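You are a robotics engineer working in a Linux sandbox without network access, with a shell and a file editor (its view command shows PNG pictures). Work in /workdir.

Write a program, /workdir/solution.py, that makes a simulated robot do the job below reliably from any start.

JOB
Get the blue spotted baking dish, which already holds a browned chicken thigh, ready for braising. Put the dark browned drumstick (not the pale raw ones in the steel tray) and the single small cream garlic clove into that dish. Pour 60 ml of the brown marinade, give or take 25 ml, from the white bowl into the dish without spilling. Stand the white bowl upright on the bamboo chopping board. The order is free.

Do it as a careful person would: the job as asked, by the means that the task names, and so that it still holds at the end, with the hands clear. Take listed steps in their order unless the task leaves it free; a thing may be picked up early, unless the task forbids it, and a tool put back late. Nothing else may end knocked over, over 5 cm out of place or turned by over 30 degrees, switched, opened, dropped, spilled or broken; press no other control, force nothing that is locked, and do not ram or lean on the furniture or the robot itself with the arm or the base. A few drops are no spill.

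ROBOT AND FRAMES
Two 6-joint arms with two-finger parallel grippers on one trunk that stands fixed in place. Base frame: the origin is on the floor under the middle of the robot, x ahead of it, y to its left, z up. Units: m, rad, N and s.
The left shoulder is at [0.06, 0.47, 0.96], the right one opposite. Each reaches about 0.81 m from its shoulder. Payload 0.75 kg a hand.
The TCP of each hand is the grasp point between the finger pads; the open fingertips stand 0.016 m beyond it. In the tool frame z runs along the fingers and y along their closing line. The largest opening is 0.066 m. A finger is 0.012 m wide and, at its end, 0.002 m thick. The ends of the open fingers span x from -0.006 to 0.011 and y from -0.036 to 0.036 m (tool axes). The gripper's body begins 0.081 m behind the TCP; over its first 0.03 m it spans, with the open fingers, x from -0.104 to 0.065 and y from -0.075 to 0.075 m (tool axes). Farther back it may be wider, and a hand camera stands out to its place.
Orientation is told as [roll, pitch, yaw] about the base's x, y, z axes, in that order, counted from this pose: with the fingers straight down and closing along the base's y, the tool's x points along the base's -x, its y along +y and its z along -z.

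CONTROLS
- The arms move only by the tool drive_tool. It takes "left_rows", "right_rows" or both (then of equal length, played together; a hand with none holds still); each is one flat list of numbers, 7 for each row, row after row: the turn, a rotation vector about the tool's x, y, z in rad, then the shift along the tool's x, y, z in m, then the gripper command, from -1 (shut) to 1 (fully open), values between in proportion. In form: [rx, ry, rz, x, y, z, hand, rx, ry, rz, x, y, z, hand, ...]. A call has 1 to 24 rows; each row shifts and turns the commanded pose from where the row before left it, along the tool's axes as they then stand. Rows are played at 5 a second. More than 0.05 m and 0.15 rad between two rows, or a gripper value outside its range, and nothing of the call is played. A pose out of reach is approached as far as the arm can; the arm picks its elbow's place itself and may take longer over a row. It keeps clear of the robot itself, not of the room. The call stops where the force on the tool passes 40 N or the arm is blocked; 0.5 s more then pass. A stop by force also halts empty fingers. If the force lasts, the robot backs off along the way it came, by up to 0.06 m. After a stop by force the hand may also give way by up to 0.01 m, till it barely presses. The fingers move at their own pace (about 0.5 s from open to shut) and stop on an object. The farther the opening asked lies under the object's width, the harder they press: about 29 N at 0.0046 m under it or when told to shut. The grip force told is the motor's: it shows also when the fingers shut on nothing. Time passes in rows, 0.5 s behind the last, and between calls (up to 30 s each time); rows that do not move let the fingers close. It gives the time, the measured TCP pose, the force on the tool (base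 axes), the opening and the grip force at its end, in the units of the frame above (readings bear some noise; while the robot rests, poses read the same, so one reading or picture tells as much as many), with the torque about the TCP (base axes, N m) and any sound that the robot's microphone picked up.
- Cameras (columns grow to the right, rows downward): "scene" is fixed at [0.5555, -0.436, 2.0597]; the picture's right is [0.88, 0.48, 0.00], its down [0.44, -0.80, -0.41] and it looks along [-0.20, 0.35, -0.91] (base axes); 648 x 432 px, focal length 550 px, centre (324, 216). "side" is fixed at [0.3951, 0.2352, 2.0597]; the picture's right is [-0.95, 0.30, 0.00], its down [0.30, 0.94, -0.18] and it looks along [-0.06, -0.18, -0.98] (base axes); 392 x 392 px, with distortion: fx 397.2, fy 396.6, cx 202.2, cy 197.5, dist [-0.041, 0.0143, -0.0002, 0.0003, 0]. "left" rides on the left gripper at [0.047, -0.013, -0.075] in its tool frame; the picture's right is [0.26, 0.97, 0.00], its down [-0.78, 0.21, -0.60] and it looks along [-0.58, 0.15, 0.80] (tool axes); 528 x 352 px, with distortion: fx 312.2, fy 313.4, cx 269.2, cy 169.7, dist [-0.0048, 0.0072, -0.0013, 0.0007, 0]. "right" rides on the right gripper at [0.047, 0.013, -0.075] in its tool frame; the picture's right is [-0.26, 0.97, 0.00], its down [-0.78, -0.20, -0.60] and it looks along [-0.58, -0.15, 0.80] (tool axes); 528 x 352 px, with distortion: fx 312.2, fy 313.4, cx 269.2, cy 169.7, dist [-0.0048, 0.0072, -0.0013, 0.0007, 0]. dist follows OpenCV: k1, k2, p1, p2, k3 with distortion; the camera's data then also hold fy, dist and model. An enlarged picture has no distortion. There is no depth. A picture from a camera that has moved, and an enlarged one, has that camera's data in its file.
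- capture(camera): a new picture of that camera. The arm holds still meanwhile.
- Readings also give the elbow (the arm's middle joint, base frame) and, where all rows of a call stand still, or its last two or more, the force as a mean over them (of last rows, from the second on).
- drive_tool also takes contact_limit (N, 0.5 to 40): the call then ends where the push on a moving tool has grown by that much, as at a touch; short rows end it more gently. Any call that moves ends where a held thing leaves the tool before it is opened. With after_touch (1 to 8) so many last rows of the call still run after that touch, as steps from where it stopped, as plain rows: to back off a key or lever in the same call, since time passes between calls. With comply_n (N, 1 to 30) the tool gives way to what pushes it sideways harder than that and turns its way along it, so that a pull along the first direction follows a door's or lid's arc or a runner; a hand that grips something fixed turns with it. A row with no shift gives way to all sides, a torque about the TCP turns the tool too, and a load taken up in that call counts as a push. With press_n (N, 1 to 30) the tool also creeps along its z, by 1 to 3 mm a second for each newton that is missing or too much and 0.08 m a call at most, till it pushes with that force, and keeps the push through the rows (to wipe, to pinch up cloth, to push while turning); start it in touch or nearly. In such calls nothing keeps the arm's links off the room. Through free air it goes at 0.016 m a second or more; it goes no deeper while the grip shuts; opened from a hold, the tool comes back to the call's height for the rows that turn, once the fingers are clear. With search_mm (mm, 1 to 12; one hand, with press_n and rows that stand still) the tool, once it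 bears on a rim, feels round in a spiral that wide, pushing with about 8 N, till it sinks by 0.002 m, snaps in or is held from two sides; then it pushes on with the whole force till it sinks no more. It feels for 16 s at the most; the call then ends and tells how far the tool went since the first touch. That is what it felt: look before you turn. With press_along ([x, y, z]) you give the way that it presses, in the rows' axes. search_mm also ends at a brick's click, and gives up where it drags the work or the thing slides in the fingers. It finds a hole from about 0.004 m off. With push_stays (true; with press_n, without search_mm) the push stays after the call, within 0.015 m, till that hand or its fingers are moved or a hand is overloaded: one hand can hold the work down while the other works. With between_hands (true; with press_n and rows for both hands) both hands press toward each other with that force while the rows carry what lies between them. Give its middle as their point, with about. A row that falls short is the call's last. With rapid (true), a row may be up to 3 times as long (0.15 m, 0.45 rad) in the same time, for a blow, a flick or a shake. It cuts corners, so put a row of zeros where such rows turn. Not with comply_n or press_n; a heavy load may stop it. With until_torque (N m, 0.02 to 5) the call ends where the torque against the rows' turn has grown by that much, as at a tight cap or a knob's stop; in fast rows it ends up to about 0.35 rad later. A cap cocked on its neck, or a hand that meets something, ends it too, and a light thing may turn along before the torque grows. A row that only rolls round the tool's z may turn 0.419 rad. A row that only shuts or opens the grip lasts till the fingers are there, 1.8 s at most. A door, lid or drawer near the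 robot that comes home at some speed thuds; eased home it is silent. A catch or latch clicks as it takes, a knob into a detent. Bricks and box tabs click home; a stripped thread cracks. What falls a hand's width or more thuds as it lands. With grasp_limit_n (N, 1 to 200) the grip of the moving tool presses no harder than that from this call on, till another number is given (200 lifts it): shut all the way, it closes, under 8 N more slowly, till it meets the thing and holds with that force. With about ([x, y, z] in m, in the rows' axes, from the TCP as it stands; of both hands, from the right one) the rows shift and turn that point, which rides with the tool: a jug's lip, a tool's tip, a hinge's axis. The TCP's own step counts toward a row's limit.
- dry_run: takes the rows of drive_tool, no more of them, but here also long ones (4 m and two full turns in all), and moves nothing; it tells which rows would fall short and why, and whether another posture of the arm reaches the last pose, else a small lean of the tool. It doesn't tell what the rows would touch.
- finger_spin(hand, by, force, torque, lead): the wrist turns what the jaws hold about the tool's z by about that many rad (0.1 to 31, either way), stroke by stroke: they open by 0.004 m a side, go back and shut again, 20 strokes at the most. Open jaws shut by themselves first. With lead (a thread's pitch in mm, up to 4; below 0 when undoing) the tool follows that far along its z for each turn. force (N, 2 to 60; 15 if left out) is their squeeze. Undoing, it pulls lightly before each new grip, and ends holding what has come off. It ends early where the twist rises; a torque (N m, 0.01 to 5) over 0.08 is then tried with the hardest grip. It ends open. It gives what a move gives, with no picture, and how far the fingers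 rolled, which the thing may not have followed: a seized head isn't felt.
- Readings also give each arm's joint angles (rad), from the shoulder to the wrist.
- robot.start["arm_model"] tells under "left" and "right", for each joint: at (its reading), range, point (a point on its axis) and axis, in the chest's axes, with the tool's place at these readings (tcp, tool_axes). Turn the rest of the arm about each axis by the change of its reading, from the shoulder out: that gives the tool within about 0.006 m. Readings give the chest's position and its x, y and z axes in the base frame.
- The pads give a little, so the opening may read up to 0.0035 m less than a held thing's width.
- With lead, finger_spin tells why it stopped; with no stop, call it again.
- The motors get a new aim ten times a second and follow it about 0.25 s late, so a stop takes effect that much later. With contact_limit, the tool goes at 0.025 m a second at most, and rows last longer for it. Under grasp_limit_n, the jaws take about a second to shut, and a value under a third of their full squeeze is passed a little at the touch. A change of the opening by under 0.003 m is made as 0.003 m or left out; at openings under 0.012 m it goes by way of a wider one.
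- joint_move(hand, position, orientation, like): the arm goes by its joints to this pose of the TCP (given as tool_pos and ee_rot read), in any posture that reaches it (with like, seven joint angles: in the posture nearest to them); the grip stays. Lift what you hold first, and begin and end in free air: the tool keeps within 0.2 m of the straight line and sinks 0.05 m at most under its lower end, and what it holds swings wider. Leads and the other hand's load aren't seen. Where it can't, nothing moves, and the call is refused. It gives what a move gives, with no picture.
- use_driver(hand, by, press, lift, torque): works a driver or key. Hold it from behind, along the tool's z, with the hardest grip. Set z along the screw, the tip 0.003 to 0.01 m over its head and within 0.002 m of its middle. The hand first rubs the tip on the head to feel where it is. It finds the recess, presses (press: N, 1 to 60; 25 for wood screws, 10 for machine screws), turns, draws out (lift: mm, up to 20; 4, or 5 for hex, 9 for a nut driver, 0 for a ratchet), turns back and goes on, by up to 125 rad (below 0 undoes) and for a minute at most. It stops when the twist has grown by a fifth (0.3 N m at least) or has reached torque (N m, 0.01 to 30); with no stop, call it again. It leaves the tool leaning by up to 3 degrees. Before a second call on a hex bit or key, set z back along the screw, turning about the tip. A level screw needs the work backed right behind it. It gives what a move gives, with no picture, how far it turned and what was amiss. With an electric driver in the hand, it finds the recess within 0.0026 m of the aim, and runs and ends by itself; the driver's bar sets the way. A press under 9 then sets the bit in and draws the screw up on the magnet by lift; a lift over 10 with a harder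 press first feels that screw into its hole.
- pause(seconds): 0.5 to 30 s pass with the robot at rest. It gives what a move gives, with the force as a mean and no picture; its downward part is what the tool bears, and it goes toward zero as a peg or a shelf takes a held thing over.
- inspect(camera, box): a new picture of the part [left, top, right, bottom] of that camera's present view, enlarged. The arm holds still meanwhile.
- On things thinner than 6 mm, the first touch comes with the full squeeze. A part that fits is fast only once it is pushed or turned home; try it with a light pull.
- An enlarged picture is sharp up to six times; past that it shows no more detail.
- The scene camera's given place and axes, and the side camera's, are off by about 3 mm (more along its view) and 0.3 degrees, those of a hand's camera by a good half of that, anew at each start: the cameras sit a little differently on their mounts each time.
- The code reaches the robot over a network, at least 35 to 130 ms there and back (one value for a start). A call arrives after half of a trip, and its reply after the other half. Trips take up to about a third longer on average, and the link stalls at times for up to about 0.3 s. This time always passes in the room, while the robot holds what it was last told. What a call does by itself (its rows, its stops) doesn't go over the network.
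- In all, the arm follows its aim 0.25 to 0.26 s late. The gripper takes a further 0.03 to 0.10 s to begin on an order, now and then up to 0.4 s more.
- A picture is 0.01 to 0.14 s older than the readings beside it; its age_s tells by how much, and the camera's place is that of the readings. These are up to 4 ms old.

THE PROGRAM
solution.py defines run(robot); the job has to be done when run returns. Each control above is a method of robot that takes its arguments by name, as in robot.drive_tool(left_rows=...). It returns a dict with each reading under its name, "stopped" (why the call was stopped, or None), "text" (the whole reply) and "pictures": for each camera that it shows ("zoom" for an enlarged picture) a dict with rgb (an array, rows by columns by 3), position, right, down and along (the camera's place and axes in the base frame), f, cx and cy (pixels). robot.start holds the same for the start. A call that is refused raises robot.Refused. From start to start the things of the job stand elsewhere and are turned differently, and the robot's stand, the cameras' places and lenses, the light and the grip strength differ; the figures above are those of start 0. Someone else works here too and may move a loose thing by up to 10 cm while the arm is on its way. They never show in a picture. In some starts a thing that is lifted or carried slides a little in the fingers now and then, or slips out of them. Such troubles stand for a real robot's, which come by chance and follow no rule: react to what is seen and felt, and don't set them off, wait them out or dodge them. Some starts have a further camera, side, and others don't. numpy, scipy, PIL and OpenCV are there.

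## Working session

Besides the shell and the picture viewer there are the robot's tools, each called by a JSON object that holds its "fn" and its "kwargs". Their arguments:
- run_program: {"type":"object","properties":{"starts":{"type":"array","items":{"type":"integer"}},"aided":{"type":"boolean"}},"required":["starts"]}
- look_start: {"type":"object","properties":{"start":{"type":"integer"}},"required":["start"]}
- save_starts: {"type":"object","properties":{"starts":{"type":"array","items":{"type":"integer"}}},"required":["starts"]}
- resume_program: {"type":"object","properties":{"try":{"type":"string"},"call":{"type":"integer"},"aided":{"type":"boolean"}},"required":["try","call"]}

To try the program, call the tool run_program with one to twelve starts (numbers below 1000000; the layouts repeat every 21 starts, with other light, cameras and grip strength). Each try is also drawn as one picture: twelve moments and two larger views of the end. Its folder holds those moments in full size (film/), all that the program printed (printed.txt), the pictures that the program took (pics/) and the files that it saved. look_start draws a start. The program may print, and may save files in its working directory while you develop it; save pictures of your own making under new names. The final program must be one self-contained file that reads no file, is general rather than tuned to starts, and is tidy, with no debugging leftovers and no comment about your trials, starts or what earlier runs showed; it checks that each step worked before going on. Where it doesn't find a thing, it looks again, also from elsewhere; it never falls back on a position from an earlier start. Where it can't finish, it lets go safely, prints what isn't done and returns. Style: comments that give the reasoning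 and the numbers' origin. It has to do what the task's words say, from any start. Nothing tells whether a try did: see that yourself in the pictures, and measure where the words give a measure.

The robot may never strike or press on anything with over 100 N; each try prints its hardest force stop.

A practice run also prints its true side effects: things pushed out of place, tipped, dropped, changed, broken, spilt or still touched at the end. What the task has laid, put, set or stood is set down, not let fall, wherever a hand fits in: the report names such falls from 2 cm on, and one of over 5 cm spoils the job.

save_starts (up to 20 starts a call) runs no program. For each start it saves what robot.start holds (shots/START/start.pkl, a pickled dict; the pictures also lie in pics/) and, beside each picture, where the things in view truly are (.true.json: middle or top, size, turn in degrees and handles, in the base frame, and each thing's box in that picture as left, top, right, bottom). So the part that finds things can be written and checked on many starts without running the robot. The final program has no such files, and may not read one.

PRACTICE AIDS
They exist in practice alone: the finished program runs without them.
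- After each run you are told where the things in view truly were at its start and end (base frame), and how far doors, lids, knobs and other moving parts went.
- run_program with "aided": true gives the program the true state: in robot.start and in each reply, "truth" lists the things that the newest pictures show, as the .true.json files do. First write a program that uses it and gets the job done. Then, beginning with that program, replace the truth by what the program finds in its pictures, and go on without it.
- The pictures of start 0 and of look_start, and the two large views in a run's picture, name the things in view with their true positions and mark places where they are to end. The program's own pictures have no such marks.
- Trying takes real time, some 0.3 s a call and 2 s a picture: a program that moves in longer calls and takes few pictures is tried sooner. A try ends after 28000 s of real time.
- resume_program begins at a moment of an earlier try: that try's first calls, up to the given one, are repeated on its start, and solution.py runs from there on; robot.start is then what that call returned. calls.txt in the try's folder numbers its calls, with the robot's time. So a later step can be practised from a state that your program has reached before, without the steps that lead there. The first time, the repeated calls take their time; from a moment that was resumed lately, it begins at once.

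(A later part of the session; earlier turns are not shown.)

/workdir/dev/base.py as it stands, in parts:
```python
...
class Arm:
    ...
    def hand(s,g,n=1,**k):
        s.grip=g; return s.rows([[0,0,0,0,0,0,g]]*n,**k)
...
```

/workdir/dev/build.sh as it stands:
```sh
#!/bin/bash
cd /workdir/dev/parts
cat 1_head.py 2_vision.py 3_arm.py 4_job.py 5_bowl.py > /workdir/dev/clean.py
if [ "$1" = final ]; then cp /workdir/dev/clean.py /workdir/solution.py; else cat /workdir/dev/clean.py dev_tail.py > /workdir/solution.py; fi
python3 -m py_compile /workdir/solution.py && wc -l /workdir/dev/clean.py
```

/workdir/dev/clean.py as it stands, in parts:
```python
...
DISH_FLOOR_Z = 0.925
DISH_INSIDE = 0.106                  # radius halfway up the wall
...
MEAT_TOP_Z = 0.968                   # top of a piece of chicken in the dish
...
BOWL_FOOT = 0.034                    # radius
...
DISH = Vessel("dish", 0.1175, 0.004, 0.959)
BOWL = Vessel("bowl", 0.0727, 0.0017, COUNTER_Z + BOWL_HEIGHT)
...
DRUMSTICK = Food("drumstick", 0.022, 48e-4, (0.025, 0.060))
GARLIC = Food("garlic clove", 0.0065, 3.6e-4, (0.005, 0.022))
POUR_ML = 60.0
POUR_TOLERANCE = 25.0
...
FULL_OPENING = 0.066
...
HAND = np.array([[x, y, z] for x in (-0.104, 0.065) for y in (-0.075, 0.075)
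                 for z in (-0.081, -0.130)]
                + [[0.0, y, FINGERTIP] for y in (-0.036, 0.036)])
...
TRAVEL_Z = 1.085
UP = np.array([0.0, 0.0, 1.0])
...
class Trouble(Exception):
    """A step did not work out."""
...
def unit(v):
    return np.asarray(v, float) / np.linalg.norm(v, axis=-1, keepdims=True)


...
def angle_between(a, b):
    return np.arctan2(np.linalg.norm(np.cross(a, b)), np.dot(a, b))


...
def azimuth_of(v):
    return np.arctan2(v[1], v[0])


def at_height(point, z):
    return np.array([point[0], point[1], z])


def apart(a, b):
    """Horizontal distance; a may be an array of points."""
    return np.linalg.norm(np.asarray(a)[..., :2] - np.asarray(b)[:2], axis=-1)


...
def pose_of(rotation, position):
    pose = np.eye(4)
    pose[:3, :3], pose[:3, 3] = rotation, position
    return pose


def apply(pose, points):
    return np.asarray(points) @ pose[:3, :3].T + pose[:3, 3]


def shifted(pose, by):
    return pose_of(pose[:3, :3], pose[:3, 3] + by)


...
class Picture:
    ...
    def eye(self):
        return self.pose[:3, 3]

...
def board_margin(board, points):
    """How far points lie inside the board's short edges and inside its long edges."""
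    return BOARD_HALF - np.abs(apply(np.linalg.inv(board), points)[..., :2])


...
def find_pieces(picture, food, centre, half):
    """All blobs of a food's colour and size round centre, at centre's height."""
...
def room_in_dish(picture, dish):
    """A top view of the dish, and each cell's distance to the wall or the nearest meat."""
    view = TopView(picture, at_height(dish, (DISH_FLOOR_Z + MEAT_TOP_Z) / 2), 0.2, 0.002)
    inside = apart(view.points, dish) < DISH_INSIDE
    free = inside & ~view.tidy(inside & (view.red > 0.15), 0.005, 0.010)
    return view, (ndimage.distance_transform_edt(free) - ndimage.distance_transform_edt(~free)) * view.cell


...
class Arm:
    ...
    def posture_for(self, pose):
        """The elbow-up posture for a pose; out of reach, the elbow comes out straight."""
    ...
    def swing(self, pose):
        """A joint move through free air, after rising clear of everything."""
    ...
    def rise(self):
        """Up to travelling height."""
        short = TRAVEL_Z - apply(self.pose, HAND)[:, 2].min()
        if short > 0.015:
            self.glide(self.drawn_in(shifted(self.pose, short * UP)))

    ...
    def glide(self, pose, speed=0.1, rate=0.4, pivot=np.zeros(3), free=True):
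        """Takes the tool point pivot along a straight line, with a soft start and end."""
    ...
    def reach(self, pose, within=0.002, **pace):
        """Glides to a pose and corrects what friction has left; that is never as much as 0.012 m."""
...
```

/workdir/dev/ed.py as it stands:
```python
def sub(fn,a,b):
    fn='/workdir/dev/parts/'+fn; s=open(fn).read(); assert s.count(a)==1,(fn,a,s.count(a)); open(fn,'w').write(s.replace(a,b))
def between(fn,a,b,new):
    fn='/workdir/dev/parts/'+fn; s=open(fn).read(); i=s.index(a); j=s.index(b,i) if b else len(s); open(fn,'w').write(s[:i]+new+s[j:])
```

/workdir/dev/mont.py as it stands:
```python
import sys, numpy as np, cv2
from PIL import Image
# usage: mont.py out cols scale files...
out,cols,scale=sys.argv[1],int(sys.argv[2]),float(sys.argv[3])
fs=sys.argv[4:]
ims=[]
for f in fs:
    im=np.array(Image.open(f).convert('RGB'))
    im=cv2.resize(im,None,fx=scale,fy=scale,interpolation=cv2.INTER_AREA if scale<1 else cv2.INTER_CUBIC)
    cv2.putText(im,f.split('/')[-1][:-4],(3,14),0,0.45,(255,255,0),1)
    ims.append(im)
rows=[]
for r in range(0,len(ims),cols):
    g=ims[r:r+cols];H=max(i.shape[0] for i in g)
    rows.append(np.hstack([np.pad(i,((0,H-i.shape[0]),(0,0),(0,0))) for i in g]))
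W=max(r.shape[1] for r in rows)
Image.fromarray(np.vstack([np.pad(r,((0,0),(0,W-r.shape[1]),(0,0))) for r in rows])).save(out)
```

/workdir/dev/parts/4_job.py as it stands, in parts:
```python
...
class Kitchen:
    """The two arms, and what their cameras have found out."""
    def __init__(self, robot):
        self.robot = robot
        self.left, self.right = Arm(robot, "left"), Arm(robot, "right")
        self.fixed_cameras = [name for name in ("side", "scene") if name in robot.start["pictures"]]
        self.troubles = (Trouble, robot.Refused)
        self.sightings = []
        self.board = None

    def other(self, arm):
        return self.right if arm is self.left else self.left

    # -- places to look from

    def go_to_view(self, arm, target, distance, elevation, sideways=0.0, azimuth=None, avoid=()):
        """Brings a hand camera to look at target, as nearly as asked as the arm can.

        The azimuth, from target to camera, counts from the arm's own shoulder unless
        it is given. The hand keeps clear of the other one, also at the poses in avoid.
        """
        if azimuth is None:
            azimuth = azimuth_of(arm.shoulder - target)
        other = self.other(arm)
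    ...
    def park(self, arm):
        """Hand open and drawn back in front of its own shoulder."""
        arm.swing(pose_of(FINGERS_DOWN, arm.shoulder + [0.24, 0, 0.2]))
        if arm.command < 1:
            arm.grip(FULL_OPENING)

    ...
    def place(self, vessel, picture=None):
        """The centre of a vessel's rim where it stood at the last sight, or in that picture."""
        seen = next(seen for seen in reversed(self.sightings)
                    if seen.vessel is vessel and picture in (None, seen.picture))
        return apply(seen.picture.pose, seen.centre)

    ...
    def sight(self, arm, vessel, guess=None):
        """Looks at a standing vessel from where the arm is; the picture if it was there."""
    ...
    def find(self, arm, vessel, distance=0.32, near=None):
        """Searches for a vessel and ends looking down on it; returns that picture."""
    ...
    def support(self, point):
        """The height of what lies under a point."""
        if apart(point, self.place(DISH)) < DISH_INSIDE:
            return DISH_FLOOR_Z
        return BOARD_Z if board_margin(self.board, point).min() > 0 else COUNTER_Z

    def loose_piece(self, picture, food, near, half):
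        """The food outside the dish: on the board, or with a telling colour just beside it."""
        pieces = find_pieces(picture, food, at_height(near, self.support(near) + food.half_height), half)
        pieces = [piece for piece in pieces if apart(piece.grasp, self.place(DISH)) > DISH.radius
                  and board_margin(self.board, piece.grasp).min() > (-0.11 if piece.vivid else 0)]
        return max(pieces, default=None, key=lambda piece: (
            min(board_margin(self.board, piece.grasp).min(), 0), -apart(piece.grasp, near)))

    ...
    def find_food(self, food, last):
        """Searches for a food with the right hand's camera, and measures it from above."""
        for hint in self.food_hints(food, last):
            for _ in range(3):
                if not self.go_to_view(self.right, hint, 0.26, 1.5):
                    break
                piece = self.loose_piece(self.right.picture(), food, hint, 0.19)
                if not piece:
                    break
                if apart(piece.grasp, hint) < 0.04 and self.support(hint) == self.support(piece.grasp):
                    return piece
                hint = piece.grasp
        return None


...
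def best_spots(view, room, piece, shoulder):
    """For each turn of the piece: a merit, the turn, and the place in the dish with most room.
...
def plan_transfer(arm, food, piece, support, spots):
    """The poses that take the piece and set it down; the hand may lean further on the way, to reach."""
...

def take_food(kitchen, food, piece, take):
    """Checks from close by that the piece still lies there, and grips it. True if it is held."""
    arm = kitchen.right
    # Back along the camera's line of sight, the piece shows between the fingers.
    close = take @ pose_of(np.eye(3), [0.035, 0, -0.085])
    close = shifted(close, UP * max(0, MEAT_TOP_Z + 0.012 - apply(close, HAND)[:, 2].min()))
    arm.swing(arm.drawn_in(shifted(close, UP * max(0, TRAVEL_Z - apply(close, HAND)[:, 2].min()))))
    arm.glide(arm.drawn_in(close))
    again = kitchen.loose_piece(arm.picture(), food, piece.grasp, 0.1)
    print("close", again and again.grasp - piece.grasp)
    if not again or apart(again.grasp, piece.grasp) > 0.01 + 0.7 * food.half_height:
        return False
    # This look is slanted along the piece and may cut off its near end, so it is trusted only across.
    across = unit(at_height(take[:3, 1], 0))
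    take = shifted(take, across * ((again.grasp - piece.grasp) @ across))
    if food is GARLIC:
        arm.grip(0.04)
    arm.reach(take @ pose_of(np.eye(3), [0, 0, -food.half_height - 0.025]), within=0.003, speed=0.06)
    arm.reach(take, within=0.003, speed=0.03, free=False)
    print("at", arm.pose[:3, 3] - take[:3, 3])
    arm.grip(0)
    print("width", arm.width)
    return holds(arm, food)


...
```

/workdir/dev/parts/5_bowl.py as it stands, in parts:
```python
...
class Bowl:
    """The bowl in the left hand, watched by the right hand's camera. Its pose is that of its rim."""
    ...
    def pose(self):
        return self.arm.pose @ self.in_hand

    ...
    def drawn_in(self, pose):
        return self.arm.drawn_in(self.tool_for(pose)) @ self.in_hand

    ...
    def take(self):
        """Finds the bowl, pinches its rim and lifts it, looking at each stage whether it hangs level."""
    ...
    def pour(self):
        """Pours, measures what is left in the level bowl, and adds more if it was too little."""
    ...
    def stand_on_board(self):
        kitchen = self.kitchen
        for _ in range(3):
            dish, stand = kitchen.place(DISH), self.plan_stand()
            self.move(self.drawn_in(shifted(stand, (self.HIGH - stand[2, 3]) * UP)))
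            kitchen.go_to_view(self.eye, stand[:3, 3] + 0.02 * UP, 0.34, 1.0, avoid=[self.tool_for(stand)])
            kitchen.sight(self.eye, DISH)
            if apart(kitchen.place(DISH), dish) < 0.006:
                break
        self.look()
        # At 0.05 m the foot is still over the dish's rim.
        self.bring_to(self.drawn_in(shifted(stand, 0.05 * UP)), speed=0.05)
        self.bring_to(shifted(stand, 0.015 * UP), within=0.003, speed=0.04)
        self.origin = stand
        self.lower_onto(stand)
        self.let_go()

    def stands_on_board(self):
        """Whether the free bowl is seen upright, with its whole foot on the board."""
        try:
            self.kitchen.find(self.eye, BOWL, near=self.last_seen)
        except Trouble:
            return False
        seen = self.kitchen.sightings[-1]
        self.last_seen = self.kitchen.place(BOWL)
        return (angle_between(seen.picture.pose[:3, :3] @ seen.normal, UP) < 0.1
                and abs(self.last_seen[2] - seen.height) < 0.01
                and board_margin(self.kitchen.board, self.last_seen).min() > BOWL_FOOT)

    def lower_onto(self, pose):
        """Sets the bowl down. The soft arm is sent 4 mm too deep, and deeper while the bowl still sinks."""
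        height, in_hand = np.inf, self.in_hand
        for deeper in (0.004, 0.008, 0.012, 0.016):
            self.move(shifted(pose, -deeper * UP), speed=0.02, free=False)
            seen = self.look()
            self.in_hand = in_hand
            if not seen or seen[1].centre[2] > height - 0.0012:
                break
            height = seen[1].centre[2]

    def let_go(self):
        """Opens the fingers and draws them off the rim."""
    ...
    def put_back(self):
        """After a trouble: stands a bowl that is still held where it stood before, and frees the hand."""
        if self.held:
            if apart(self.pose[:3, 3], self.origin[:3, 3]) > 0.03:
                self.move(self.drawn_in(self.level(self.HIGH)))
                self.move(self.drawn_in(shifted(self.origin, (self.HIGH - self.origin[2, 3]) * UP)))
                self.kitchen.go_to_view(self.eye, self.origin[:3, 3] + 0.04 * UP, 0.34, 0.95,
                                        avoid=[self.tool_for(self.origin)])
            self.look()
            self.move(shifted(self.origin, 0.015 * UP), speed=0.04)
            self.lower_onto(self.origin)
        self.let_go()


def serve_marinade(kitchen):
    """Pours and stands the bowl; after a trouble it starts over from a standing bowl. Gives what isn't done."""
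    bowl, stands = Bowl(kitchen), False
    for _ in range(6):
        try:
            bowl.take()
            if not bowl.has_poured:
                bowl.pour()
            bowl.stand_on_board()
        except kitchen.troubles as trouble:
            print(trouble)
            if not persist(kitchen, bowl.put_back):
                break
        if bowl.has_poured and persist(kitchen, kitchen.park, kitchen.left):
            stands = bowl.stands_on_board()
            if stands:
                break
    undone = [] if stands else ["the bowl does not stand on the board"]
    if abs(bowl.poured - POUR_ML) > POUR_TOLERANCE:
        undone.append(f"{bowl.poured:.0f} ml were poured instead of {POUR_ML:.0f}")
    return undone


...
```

{"fn": "run_program", "kwargs": {"starts": [0,4]}}

```text
start 0: the program ran to its end; ended at 188 s after 171 calls; force stops 0; side effects: none; picture: runs/016_start0/film.png
truly, at the start (base frame, m): browned chicken drumstick middle [0.58, -0.191, 0.94], turned -90.0 degrees; spotted baking dish middle [0.45, 0.0, 0.939], turned -105.0 degrees; garlic clove middle [0.42, -0.2, 0.924], turned -90.0 degrees; marinade bowl middle [0.407, 0.343, 0.934], turned 171.0 degrees; chopping board top [0.51, -0.03, 0.918], turned -90.0 degrees; kitchen scale tare button middle [0.384, -0.695, 0.919], slid to -0.0 (shut 0.0, open 0.002); browned chicken thigh middle [0.434, 0.039, 0.946], turned -90.0 degrees; mug middle [0.42, -0.83, 0.947], turned -60.0 degrees; kitchen scale middle [0.47, -0.64, 0.909], turned -90.0 degrees; rice cup middle [0.4, -0.46, 0.926], turned -90.0 degrees; bamboo chopping board middle [0.515, -0.032, 0.914], turned -92.0 degrees; mug middle [0.43, -0.96, 0.947], turned -150.0 degrees
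truly, at the end (base frame, m): browned chicken drumstick middle [0.418, -0.036, 0.947], turned -136.0 degrees; spotted baking dish middle [0.45, 0.0, 0.939], turned -105.0 degrees; garlic clove middle [0.377, 0.01, 0.931], turned -94.0 degrees; marinade bowl middle [0.618, 0.122, 0.952], turned -138.0 degrees; chopping board top [0.51, -0.03, 0.918], turned -90.0 degrees; rice cup middle [0.4, -0.46, 0.926], turned -90.0 degrees; kitchen scale tare button middle [0.384, -0.695, 0.919], slid to -0.0 (shut 0.0, open 0.002); kitchen scale middle [0.47, -0.64, 0.909], turned -90.0 degrees; oven temperature dial middle [0.293, 0.552, 0.806], turned to 0.0 degrees (shut 0.0, open 260.0); mug middle [0.42, -0.83, 0.947], turned -60.0 degrees; hob four zone key middle [0.629, 0.59, 0.906], slid to -0.0 (shut 0.0, open 0.002)
truly, parts that move: kitchen scale tare button slides from 0 (shut) to 2 (open) mm: -0 at the start, -0 to -0 on the way, -0 at the end; oven temperature dial turns from 0 (shut) to 260 (open) degrees: 0 at the start, 0 to 0 on the way, 0 at the end; hob four zone key slides from 0 (shut) to 2 (open) mm: -0 at the start, -0 to -0 on the way, -0 at the end; hob three zone key slides from 0 (shut) to 2 (open) mm: -0 at the start, -0 to -0 on the way, -0 at the end; top drawer slides from 0 (shut) to 475 (open) mm: 0 at the start, 0 to 0 on the way, 0 at the end; crockery cupboard door turns from 0 (shut) to 94 (open) degrees: 0 at the start, 0 to 0 on the way, 0 at the end; second drawer slides from 0 (shut) to 475 (open) mm: 0 at the start, 0 to 0 on the way, 0 at the end; hob two zone key slides from 0 (shut) to 2 (open) mm: -0 at the start, -0 to -0 on the way, -0 at the end

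start 4: the program ran to its end; ended at 190 s after 186 calls; force stops 0; side effects: none; picture: runs/016_start4/film.png
truly, at the start (base frame, m): browned chicken drumstick middle [0.58, -0.291, 0.94], turned -90.0 degrees; spotted baking dish middle [0.45, -0.1, 0.939], turned -105.0 degrees; garlic clove middle [0.42, -0.3, 0.924], turned -90.0 degrees; marinade bowl middle [0.492, 0.265, 0.934], turned 73.0 degrees; chopping board top [0.51, -0.13, 0.918], turned -90.0 degrees; browned chicken thigh middle [0.434, -0.061, 0.946], turned -90.0 degrees; oven temperature dial middle [0.293, 0.452, 0.806], turned to 0.0 degrees (shut 0.0, open 260.0); bamboo chopping board middle [0.515, -0.132, 0.914], turned -92.0 degrees; rice cup middle [0.4, -0.56, 0.926], turned -90.0 degrees; hob four zone key middle [0.629, 0.49, 0.906], slid to -0.0 (shut 0.0, open 0.002); hob three zone key middle [0.629, 0.53, 0.906], slid to -0.0 (shut 0.0, open 0.002); hob two zone key middle [0.629, 0.57, 0.906], slid to -0.0 (shut 0.0, open 0.002)
truly, at the end (base frame, m): browned chicken drumstick middle [0.469, -0.138, 0.947], turned -85.0 degrees; spotted baking dish middle [0.45, -0.1, 0.939], turned -105.0 degrees; garlic clove middle [0.39, -0.136, 0.931], turned -90.0 degrees; marinade bowl middle [0.601, 0.027, 0.952], turned 112.0 degrees; chopping board top [0.51, -0.13, 0.918], turned -90.0 degrees; rice cup middle [0.4, -0.56, 0.926], turned -90.0 degrees; oven temperature dial middle [0.293, 0.452, 0.806], turned to 0.0 degrees (shut 0.0, open 260.0); kitchen scale middle [0.47, -0.74, 0.909], turned -90.0 degrees; hob four zone key middle [0.629, 0.49, 0.906], slid to -0.0 (shut 0.0, open 0.002); kitchen scale tare button middle [0.384, -0.795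, 0.919], slid to -0.0 (shut 0.0, open 0.002)
truly, parts that move: oven temperature dial turns from 0 (shut) to 260 (open) degrees: 0 at the start, 0 to 0 on the way, 0 at the end; hob four zone key slides from 0 (shut) to 2 (open) mm: -0 at the start, -0 to -0 on the way, -0 at the end; hob three zone key slides from 0 (shut) to 2 (open) mm: -0 at the start, -0 to -0 on the way, -0 at the end; hob two zone key slides from 0 (shut) to 2 (open) mm: -0 at the start, -0 to -0 on the way, -0 at the end; hob one zone key slides from 0 (shut) to 2 (open) mm: -0 at the start, -0 to -0 on the way, -0 at the end; top drawer slides from 0 (shut) to 475 (open) mm: 0 at the start, 0 to 0 on the way, 0 at the end; crockery cupboard door turns from 0 (shut) to 94 (open) degrees: 0 at the start, 0 to 0 on the way, 0 at the end; second drawer slides from 0 (shut) to 475 (open) mm: 0 at the start, 0 to 0 on the way, 0 at the end
```

View /workdir/runs/016_start0/film.png

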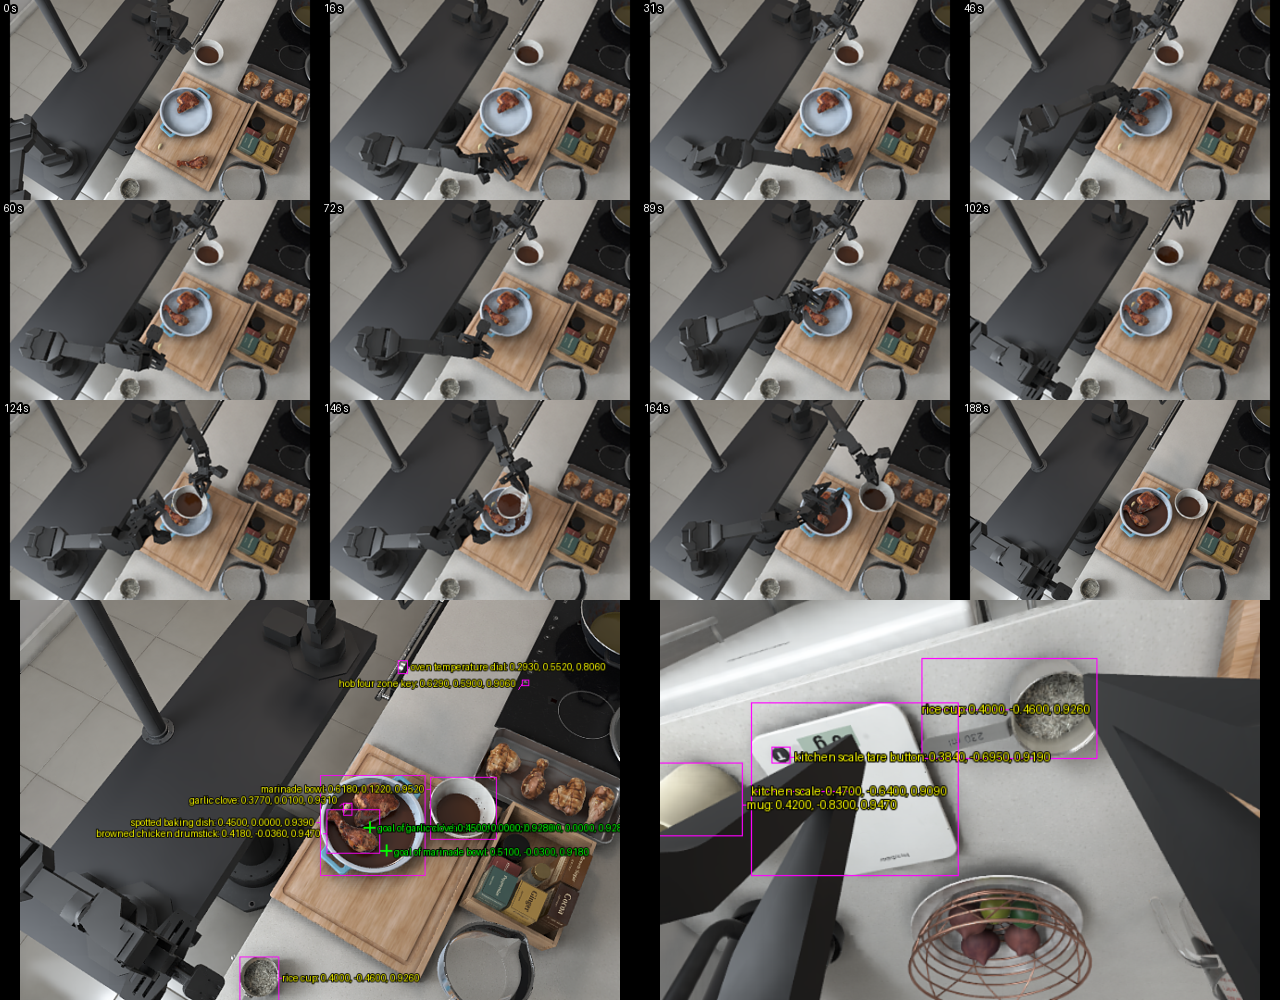

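```bash
cd /workdir/runs; grep -v ' sight ' 016_start0/log.txt | cut -c1-170; ls 016_start0 016_start0/film
```

```text
board [ 0.066  -0.026  -0.0411] 1.55 [ 0.4543 -0.0002  0.9591]
drumstick [ 0.6142 -0.1782  0.94  ] [0.6825 0.7309 0.    ] take [ 0.4097  0.8253  0.9781  0.341   0.7784 -0.5852] put [ 0.012 -0.052 -0.014] [ 0.9669  0.785   1.0181 -0.5
close [ 0.0054  0.0072 -0.    ]
at [-0.0007  0.0008  0.0007]
width 0.0446
dish moved [ 0.0006 -0.0001  0.    ] width 0.0418
put [ 0.4662 -0.0494  0.946 ] [ 0.0048 -0.0013  0.0051] 0.0384
garlic clove [ 0.4258 -0.2004  0.9245] [-0.0095  1.      0.    ] take [ 0.4743  0.464   1.5169  0.4449  1.0102 -1.3169] put [-0.072   0.008  -0.0189] [ 0.9029  0.7753  0.
close [-0.0017  0.0002  0.    ]
at [0.0012 0.001  0.0037]
width 0.0115
dish moved [0.0001 0.     0.    ] width 0.0115
put [0.3826 0.0107 0.9406] [0.     0.0003 0.001 ] 0.0115
   REFUSED joint_move it found no way there; nothing moved
   #89 bowl [0.4208 0.342  0.9709] [4.7 1.9] 0.81 in hand [10.  3.  4.] [3.6 3.5] w 0.0112 V 153
   #91 bowl [0.4155 0.3415 0.9731] [-6.8 -7.5] 0.84 in hand [ 6.  1. -8.] [-1.1 -5.5] w 0.0115 V 142
   #93 bowl [0.4191 0.3438 0.9886] [-1.  -1.5] 0.83 in hand [ 5.  1. -8.] [-1.7 -6.5] w 0.0115 V 163
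   #95 bowl [0.4164 0.3447 1.0658] [ 0.3 -0.6] 0.79 in hand [ 3.  0. -7.] [-1.7 -6.5] w 0.0115 V 167
pour plan (np.float64(0.5), -2.3, 0) 0.15
   #99 bowl [0.4557 0.0091 1.0646] [ 1.3 -1.5] 0.84 in hand [-2.  0. -8.] [-0.6 -6.9] w 0.0115 V 163
   #101 bowl [0.463  0.0076 1.0695] [0.4 0.1] 0.81 in hand [-1.  0. -9.] [-0.7 -7. ] w 0.0115 V 163
   #104 bowl [0.4638 0.0073 1.0695] [0.3 0.3] 0.8 in hand [-1.  0. -9.] [-0.7 -6.9] w 0.0115 V 164
   #105 bowl [0.4639 0.0073 1.0695] [0.3 0.3] 0.83 in hand [-1.  0. -9.] [-0.6 -6.9] w 0.0115 V 164
poured 0.0 of 163.78562569861896
   #107 bowl [0.4632 0.0076 1.0595] [-14.3  -8.1] 0.86 in hand [ -0.   1. -10.] [-0.4 -6.6] w 0.0115 V 144
   #109 bowl [0.4642 0.007  1.063 ] [-15.1  -8.4] 0.84 in hand [ -0.   1. -10.] [-0.5 -6.6] w 0.0115 V 145
   #111 bowl [0.4623 0.0073 1.0664] [-15.4  -8.3] 0.88 in hand [ -0.   1. -10.] [-0.4 -6.6] w 0.0115 V 143
   #114 bowl [0.4619 0.009  1.0646] [-22.2 -12.8] 0.83 in hand [ -0.   1. -11.] [-0.  -7.5] w 0.0115 V 144
   #116 bowl [0.4613 0.0088 1.0668] [-23.4 -12.6] 0.83 in hand [ -0.   2. -12.] [-0.1 -7.5] w 0.0115 V 144
tilt 27.8 0.3771414497273895
   #118 bowl [0.4626 0.0084 1.0679] [-24.7 -12.8] 0.87 in hand [  0.   2. -12.] [-0.1 -7.7] w 0.0115 V 142
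tilt 29.2 1.8810066539902266
   #120 bowl [0.4621 0.0085 1.0678] [-26.  -13.4] 0.88 in hand [  0.   2. -12.] [-0.  -7.8] w 0.0115 V 142
tilt 30.7 2.215792224291249
   #122 bowl [0.462  0.0082 1.0689] [-26.9 -13.7] 0.88 in hand [  1.   2. -12.] [ 0.  -7.7] w 0.0115 V 143
tilt 32.1 1.0873835784687458
   #124 bowl [0.4611 0.0072 1.0696] [-28.4 -14.6] 0.88 in hand [  0.   2. -13.] [ 0.1 -8. ] w 0.0115 V 142
tilt 33.5 2.2919539370828375
   #126 bowl [0.4628 0.0079 1.0707] [-29.2 -14.6] 0.87 in hand [  1.   2. -13.] [ 0.  -7.9] w 0.0115 V 135
tilt 35.0 9.244522646377106
   #128 bowl [0.4626 0.008  1.0709] [-29.2 -14.7] 0.9 in hand [  1.   2. -13.] [ 0.1 -8. ] w 0.0115 V 125
tilt 35.0 19.13917967992667
   #130 bowl [0.4623 0.008  1.071 ] [-29.2 -14.7] 0.88 in hand [  1.   2. -13.] [-0. -8.] w 0.0115 V 122
tilt 35.0 22.391316844300093
   #132 bowl [0.4633 0.0089 1.0712] [-30.  -15.6] 0.84 in hand [  1.   2. -13.] [ 0.1 -8.1] w 0.0115 V 120
tilt 36.4 24.84989929007955
   #134 bowl [0.4629 0.0088 1.0711] [-31.5 -15.9] 0.82 in hand [  1.   2. -13.] [ 0.1 -8.4] w 0.0115 V 109
tilt 37.8 35.24504083319496
   #136 bowl [0.4624 0.0086 1.0712] [-31.6 -15.9] 0.88 in hand [  1.   2. -13.] [-0.  -8.4] w 0.0115 V 101
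tilt 37.8 43.415330196664584
   #138 bowl [0.4621 0.0087 1.0716] [-31.7 -15.8] 0.88 in hand [  1.   2. -13.] [-0.2 -8.4] w 0.0115 V 98
tilt 37.8 46.53787900208195
   #140 bowl [0.4621 0.0093 1.071 ] [-31.8 -16.3] 0.86 in hand [  1.   2. -13.] [-0.2 -8.3] w 0.0115 V 93
tilt 39.2 51.50266650104548
   #142 bowl [0.4612 0.0079 1.0715] [-33.3 -17.1] 0.83 in hand [  1.   2. -13.] [-0.1 -8.5] w 0.0115 V 86
tilt 40.7 57.916527612240344
   #146 bowl [0.4615 0.0085 1.0776] [-0.5  1.4] 0.83 in hand [-1. -0. -9.] [-0.8 -7. ] w 0.0115 V 97
   #147 bowl [0.4615 0.0084 1.0778] [-0.5  1.3] 0.83 in hand [-1. -1. -9.] [-0.8 -7. ] w 0.0115 V 97
poured 66.7456973150356 of 163.78562569861896
stand [0.167  0.1227 0.0248] 0.016999999999999675 0.446895969590347 [-0.5921  0.6758  1.1978  0.6049  0.6443 -1.5819]
   #152 bowl [0.6215 0.1273 1.0715] [-0.4 -0.5] 0.82 in hand [  5.  -0. -11.] [-0.8 -7.5] w 0.0115 V 97
   #154 bowl [0.6169 0.1262 1.0383] [-0.2 -0. ] 0.82 in hand [  5.   0. -11.] [-0.9 -7.6] w 0.0115 V 97
   #156 bowl [0.6176 0.1265 1.0028] [-0.3 -0. ] 0.8 in hand [  6.   0. -10.] [-1.  -7.5] w 0.0115 V 97
   #158 bowl [0.6188 0.1268 0.9888] [-0.8  1. ] 0.79 in hand [  6.   0. -10.] [-0.9 -7.2] w 0.0115 V 96
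   #160 bowl [0.6193 0.1263 0.9892] [-1.   1.6] 0.81 in hand [ 6.  0. -9.] [-0.8 -7.1] w 0.0115 V 97
[]
calls 171 time 187.9 cpu 7.157859782999999
016_start0:
calls.txt
film
film.png
log.txt
pics
printed.txt
rec.pkl
solution.py

016_start0/film:
00_0s.png
01_16s.png
02_31s.png
03_46s.png
04_60s.png
05_72s.png
06_89s.png
07_102s.png
08_124s.png
09_146s.png
10_164s.png
11_188s.png
```

```bash
cd /workdir/runs; grep -v ' sight ' 016_start4/log.txt | grep -v '^   #' | cut -c1-170; grep '^   #.* bowl \[' 016_start4/log.txt | grep -v sight | sed -n '1,8p;$p' | cut -c1-150;  grep '^   #.* bowl \[' 016_start4/log.txt | grep -v sight | tail -8; ls 016_start4/pics | tail -8; cd ../dev; python3 mont.py v.png 4 0.7 $(ls ../runs/016_start0/pics/*.png | tail -4) $(ls ../runs/016_start4/pics/*.png | tail -4)
```

```text
board [ 0.064  -0.03   -0.0409] 1.53 [ 0.4587 -0.1126  0.9589]
drumstick [ 0.612  -0.2899  0.94  ] [0.7033 0.7109 0.    ] take [ 0.2419  0.7816  0.9828  0.2512  1.0274 -0.6412] put [ 0.044  -0.024  -0.0136] [ 0.6329  0.647   1.1788  
close [0.0027 0.003  0.    ]
at [0.0003 0.0007 0.0013]
width 0.0449
dish moved [ 0.0008 -0.      0.    ] width 0.0448
put [ 0.4997 -0.1313  0.946 ] [-0.0006  0.0011  0.0002] 0.0448
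garlic clove [ 0.4252 -0.3084  0.9245] [0.0116 0.9999 0.    ] take [ 0.4163  0.403   1.5384 -0.      1.2003 -1.1429] put [-0.06   -0.036  -0.0176] [ 0.7674  0.6162  1.182
close [-0.0015  0.0004 -0.    ]
at [0.0001 0.0008 0.0007]
width 0.0116
dish moved [ 0.0007 -0.001   0.    ] width 0.0116
put [ 0.3973 -0.1444  0.942 ] [-0.0004  0.0007 -0.0001] 0.0116
pour plan (np.float64(0.9000000000000001), -2.6, 0.035) -0.005000000000000032
poured 0.0 of 127.11945090634173
tilt 31.5 -0.3002469618498651
tilt 32.9 0.47856591714982244
tilt 34.4 -2.1396945802882072
tilt 35.8 1.456372425565192
tilt 37.2 -1.8156219236671944
tilt 38.7 1.8105740135590764
tilt 40.1 4.691261228974739
tilt 41.5 13.025700156480937
tilt 41.5 21.191634249654854
tilt 41.5 23.480960778675595
tilt 43.0 28.84826720214096
tilt 43.0 33.50561851907395
tilt 44.4 39.67462576351927
tilt 44.4 47.5471271941897
tilt 44.4 50.997343250943345
tilt 45.8 55.04956375900267
poured 57.47318864180379 of 127.11945090634173
stand [0.1527 0.1255 0.027 ] 0.004999999999999692 0.20886712729100265 [-0.6745  0.8436  0.9314  0.3345  0.6201 -1.2813]
[]
calls 186 time 190.4 cpu 12.420480279
   #100 bowl [0.4986 0.2555 0.9699] [ 2.3 -0.6] 0.83 in hand [ 5. -0.  3.] [2.2 0.3] w 0.0119 V 129
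   #102 bowl [0.4923 0.2535 0.9745] [-7.6 -5.7] 0.86 in hand [ 1. -3. -7.] [-3.1 -7.9] w 0.0111 V 127
   #104 bowl [0.4959 0.2568 0.9852] [-1.5 -2.8] 0.82 in hand [  1.  -3. -11.] [ -3.5 -10.3] w 0.0109 V 127
   #106 bowl [0.4969 0.2565 0.9897] [-0.  -0.9] 0.8 in hand [  1.  -3. -11.] [ -3.2 -10.4] w 0.0109 V 127
   #108 bowl [0.4983 0.2577 1.0646] [ 0.8 -0.6] 0.9 in hand [  1.  -2. -11.] [ -3.1 -10.5] w 0.0109 V 128
   #112 bowl [ 0.4372 -0.069   1.068 ] [ 1.5 -0.8] 0.84 in hand [-1. -1. -9.] [ -2.7 -10.9] w 0.0111 V 127
   #115 bowl [ 0.4374 -0.0694  1.0686] [ 1.4 -0.7] 0.81 in hand [-1. -2. -9.] [ -2.6 -10.9] w 0.0111 V 127
   #116 bowl [ 0.4373 -0.0696  1.0687] [ 1.5 -0.7] 0.83 in hand [-1. -2. -9.] [ -2.6 -10.9] w 0.0111 V 127
   #175 bowl [0.6048 0.0205 0.986 ] [-0.6  1.3] 0.77 in hand [  1.  -7. -12.] [ -3.1 -11.1] w 0.0109 V 74
   #157 bowl [ 0.4407 -0.0706  1.0703] [-36.4 -18. ] 0.83 in hand [ 0.  0. -7.] [-6.5 -7.5] w 0.0109 V 59
   #161 bowl [ 0.442  -0.0704  1.0713] [ 3.2 -4. ] 0.79 in hand [-1. -1. -9.] [ -2.7 -11. ] w 0.0109 V 70
   #162 bowl [ 0.442  -0.0705  1.0713] [ 3.2 -4. ] 0.82 in hand [-1. -1. -9.] [ -2.7 -11.1] w 0.0109 V 70
   #167 bowl [0.5937 0.0294 1.0698] [-0.2 -0.1] 0.77 in hand [  3.  -6. -10.] [ -2.6 -10.8] w 0.0109 V 73
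   #169 bowl [0.6028 0.0222 1.0361] [-0.2 -0.6] 0.75 in hand [  1.  -6. -11.] [ -2.5 -11.2] w 0.0109 V 72
   #171 bowl [0.6032 0.0197 1.0005] [-0.6 -0.7] 0.77 in hand [  0.  -7. -11.] [ -3.  -11.5] w 0.0109 V 72
   #173 bowl [0.6041 0.0202 0.986 ] [-0.6  0.9] 0.77 in hand [  0.  -7. -11.] [ -3. -11.] w 0.0109 V 74
   #175 bowl [0.6048 0.0205 0.986 ] [-0.6  1.3] 0.77 in hand [  1.  -7. -12.] [ -3.1 -11.1] w 0.0109 V 74
198_zoom.json
198_zoom.png
200_zoom.json
200_zoom.png
208_zoom.json
208_zoom.png
211_zoom.json
211_zoom.png
```

View /workdir/dev/v.png

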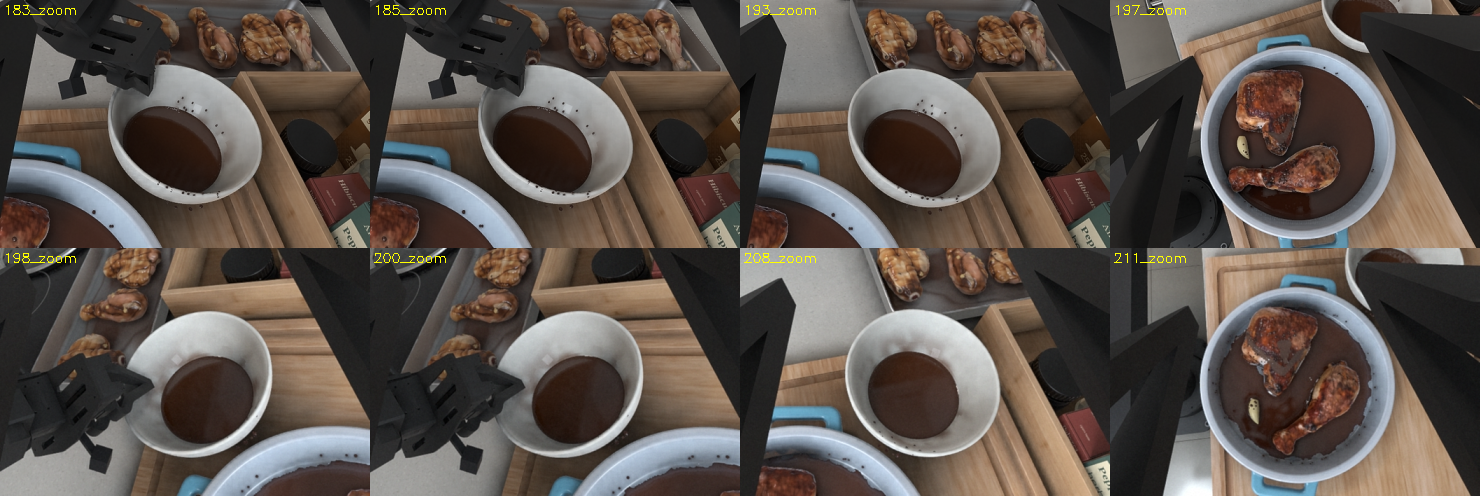

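```bash
cd /workdir/dev; cat > e2.py <<'E'
from ed import *
f='4_job.py'
sub(f,'''    def other(self, arm):
        return self.right if arm is self.left else self.left
''','''    def other(self, arm):
        return self.right if arm is self.left else self.left

    def attempt(self, step, *arguments, times=1):
        """Runs a step, up to so many times; True once it has gone through without trouble."""
        for _ in range(times):
            try:
                step(*arguments)
                return True
            except (Trouble, self.robot.Refused) as trouble:
                print(trouble)
        return False
''')
sub(f,"        self.troubles = (Trouble, robot.Refused)\n","")
sub(f,'''                if apart(piece.grasp, hint) < 0.04 and self.support(hint) == self.support(piece.grasp):
                    return piece
                hint = piece.grasp
        return None
''','''                if apart(piece.grasp, hint) < 0.04 and self.support(hint) == self.support(piece.grasp):
                    return piece
                hint = piece.grasp
        raise Trouble(f"the {food.name} is nowhere to be seen")
''')
between(f,"def take_food(",None,'''class Transfer:
    """One food's way into the dish in the right hand, watched by the left hand's camera."""

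    def __init__(self, kitchen, food):
        self.kitchen, self.food, self.arm = kitchen, food, kitchen.right
        self.piece = self.take = None
        self.first_room = None
        self.done = False

    @property
    def held(self):
        return self.arm.command == -1 and self.food.widths[0] < self.arm.width < self.food.widths[1]

    def run(self):
        """Whatever goes wrong, frees the hand, looks anew and tries again. True once the food is seen in the dish."""
        for _ in range(7):
            self.kitchen.attempt(self.try_once)
            if self.done or not self.kitchen.attempt(self.put_back, times=3):
                break
        return self.done

    def try_once(self):
        kitchen, arm = self.kitchen, self.arm
        picture = kitchen.find(arm, DISH)
        dish = kitchen.place(DISH)
        view, room = room_in_dish(picture, dish)
        if self.first_room is None:
            self.first_room = room
            kitchen.go_to_view(kitchen.left, dish, 0.42, 0.9)
            kitchen.sight(kitchen.left, DISH)
        # Garlic shows in the dish by its colour, the drumstick beside the thigh by the room it takes.
        if self.food is GARLIC:
            pieces = find_pieces(picture, GARLIC, at_height(dish, DISH_FLOOR_Z + GARLIC.half_height), 0.12)
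            self.done = self.take is not None and any(apart(piece.grasp, dish) < DISH_INSIDE for piece in pieces)
        else:
            self.done = ((self.first_room > 0).sum() - (room > 0).sum()) * view.cell ** 2 > self.food.area / 2
        if self.done:
            return
        self.piece = kitchen.find_food(self.food, self.piece and self.piece.grasp)
        self.take, put = plan_transfer(arm, self.food, self.piece, kitchen.support(self.piece.grasp),
                                       best_spots(view, room, self.piece, arm.shoulder))
        print(self.food.name, self.piece.grasp, self.piece.axis, "take", arm.posture_for(self.take).round(2), "put", put[:3, 3] - dish, arm.posture_for(put).round(2))
        self.grip()
        self.lift()
        kitchen.left.picture(arm.pose[:3, 3], 0.13)
        for _ in range(3):
            self.carry(put, self.high)
            if not kitchen.sight(kitchen.left, DISH):
                break
            moved = at_height(kitchen.place(DISH) - dish, 0)
            print("dish moved", moved, "width", arm.width)
            if np.linalg.norm(moved) < 0.008:
                break
            put, dish = shifted(put, moved), dish + moved
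        self.set_down(put)

    def grip(self):
        """Checks from close by that the piece still lies there, and grips it."""
        arm, food, piece = self.arm, self.food, self.piece
        # Back along the camera's line of sight, the piece shows between the fingers.
        close = self.take @ pose_of(np.eye(3), [0.035, 0, -0.085])
        lowest = apply(close, HAND)[:, 2].min()
        arm.swing(arm.drawn_in(shifted(close, UP * max(0, TRAVEL_Z - lowest))))
        arm.glide(arm.drawn_in(shifted(close, UP * max(0, MEAT_TOP_Z + 0.012 - lowest))))
        again = self.kitchen.loose_piece(arm.picture(), food, piece.grasp, 0.1)
        print("close", again and again.grasp - piece.grasp)
        if not again or apart(again.grasp, piece.grasp) > 0.01 + 0.7 * food.half_height:
            self.piece = again or piece
            raise Trouble(f"the {food.name} is no longer where it was")
        # This look is slanted along the piece and may cut off its near end, so it is trusted only across.
        across = unit(at_height(self.take[:3, 1], 0))
        self.take = shifted(self.take, across * ((again.grasp - piece.grasp) @ across))
        if food is GARLIC:
            arm.grip(0.04)
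        arm.reach(self.take @ pose_of(np.eye(3), [0, 0, -food.half_height - 0.025]), within=0.003, speed=0.06)
        arm.reach(self.take, within=0.003, speed=0.03, free=False)
        print("at", arm.pose[:3, 3] - self.take[:3, 3])
        arm.grip(0)
        print("width", arm.width)

    @property
    def high(self):
        """From here the piece clears the rim and the meat even if it has swung down in the fingers."""
        return MEAT_TOP_Z + max(apart(self.piece.outline, self.piece.grasp).max(), 0.035) + 0.005

    def carry(self, pose, height, speed=0.1):
        """Takes the piece to that height over a pose."""
        if not self.held:
            raise Trouble(f"the {self.food.name} is not in the fingers")
        self.arm.glide(self.arm.drawn_in(pose_of(pose[:3, :3], at_height(pose[:3, 3], height))), speed)

    def lift(self):
        start = self.arm.pose
        self.carry(start, start[2, 3] + 0.04, speed=0.04)
        self.carry(start, self.high, speed=0.08)

    def set_down(self, pose):
        self.carry(pose, pose[2, 3] + 0.04, speed=0.06)
        self.arm.glide(pose, speed=0.03, free=False)
        print("put", pose[:3, 3], self.arm.pose[:3, 3] - pose[:3, 3], self.arm.width)
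        self.release()

    def release(self):
        """Opens by 6 mm a side, which clears the piece but not its neighbours, and draws back."""
        self.arm.grip(self.arm.width + 0.012)
        self.arm.glide(self.arm.drawn_in(self.arm.pose @ pose_of(np.eye(3), [0, 0, -0.055])), speed=0.05)

    def put_back(self):
        """Lays a piece that is still held where it came from, and leaves the hand open and high."""
        arm = self.arm
        if self.held:
            if apart(arm.pose[:3, 3], self.take[:3, 3]) > 0.02:
                self.carry(arm.pose, self.high)
                self.carry(self.take, self.high)
            self.set_down(self.take)
        elif arm.command == -1:
            self.release()
        arm.rise()
        if arm.command < 1:
            arm.grip(FULL_OPENING)
''')
f='5_bowl.py'
between(f,"def serve_marinade(",None,'''    # -- all of it

    def try_once(self):
        self.take()
        if not self.has_poured:
            self.pour()
        self.stand_on_board()

    def run(self):
        """Whatever goes wrong, stands the bowl, looks anew and goes on from there. True once it is on the board."""
        for _ in range(6):
            self.kitchen.attempt(self.try_once)
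            if not self.kitchen.attempt(self.put_back, times=3):
                break
            if self.has_poured and self.kitchen.attempt(self.check_stand):
                return True
        return False


# ---------------------------------------------------------------- the job

def run(robot):
    """The food goes in first: it would splash in the marinade."""
    kitchen = Kitchen(robot)
    undone = []
    if kitchen.attempt(kitchen.survey, times=3):
        print("board", kitchen.board[:3, 3] - kitchen.place(DISH), azimuth_of(kitchen.board[:3, 0]), kitchen.place(DISH))
        for food in (DRUMSTICK, GARLIC):
            if not Transfer(kitchen, food).run():
                undone.append(f"the {food.name} is not in the dish")
        bowl = Bowl(kitchen)
        if not bowl.run():
            undone.append("the bowl is not seen standing on the board")
        if abs(bowl.poured - POUR_ML) > POUR_TOLERANCE:
            undone.append(f"{bowl.poured:.0f} ml of marinade were poured instead of {POUR_ML:.0f}")
        kitchen.find(kitchen.right, DISH)
    else:
        undone.append("all of it, since the dish on its board was not found")
    for arm in (kitchen.left, kitchen.right):
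        # A hand that could not set its load down keeps it rather than drop it.
        if arm.command > -1:
            kitchen.attempt(kitchen.park, arm, times=2)
    print("Not done: " + "; ".join(undone) if undone else f"Done, with {bowl.poured:.0f} ml of marinade.")
''')
sub(f,'''        self.let_go()


    # -- all of it''','''        self.let_go()

    # -- all of it''')
between(f,"    def stands_on_board(self):","    def lower_onto(",'''    def check_stand(self):
        """The free bowl has to be seen upright, with its whole foot on the board."""
        kitchen = self.kitchen
        kitchen.park(self.arm)
        kitchen.find(self.eye, BOWL, near=self.last_seen)
        seen, self.last_seen = kitchen.sightings[-1], kitchen.place(BOWL)
        if (angle_between(seen.picture.pose[:3, :3] @ seen.normal, UP) > 0.1
                or abs(self.last_seen[2] - seen.height) > 0.01
                or board_margin(kitchen.board, self.last_seen).min() < BOWL_FOOT):
            raise Trouble("the bowl does not stand upright on the board")

''')
sub(f,'''"""After a trouble: stands a bowl that is still held where it stood before, and frees the hand."""''','''"""Stands a bowl that is still held where it stood before, and leaves the hand open and high."""''')
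E
python3 e2.py && ./build.sh
```

```text
1498 /workdir/dev/clean.py
```

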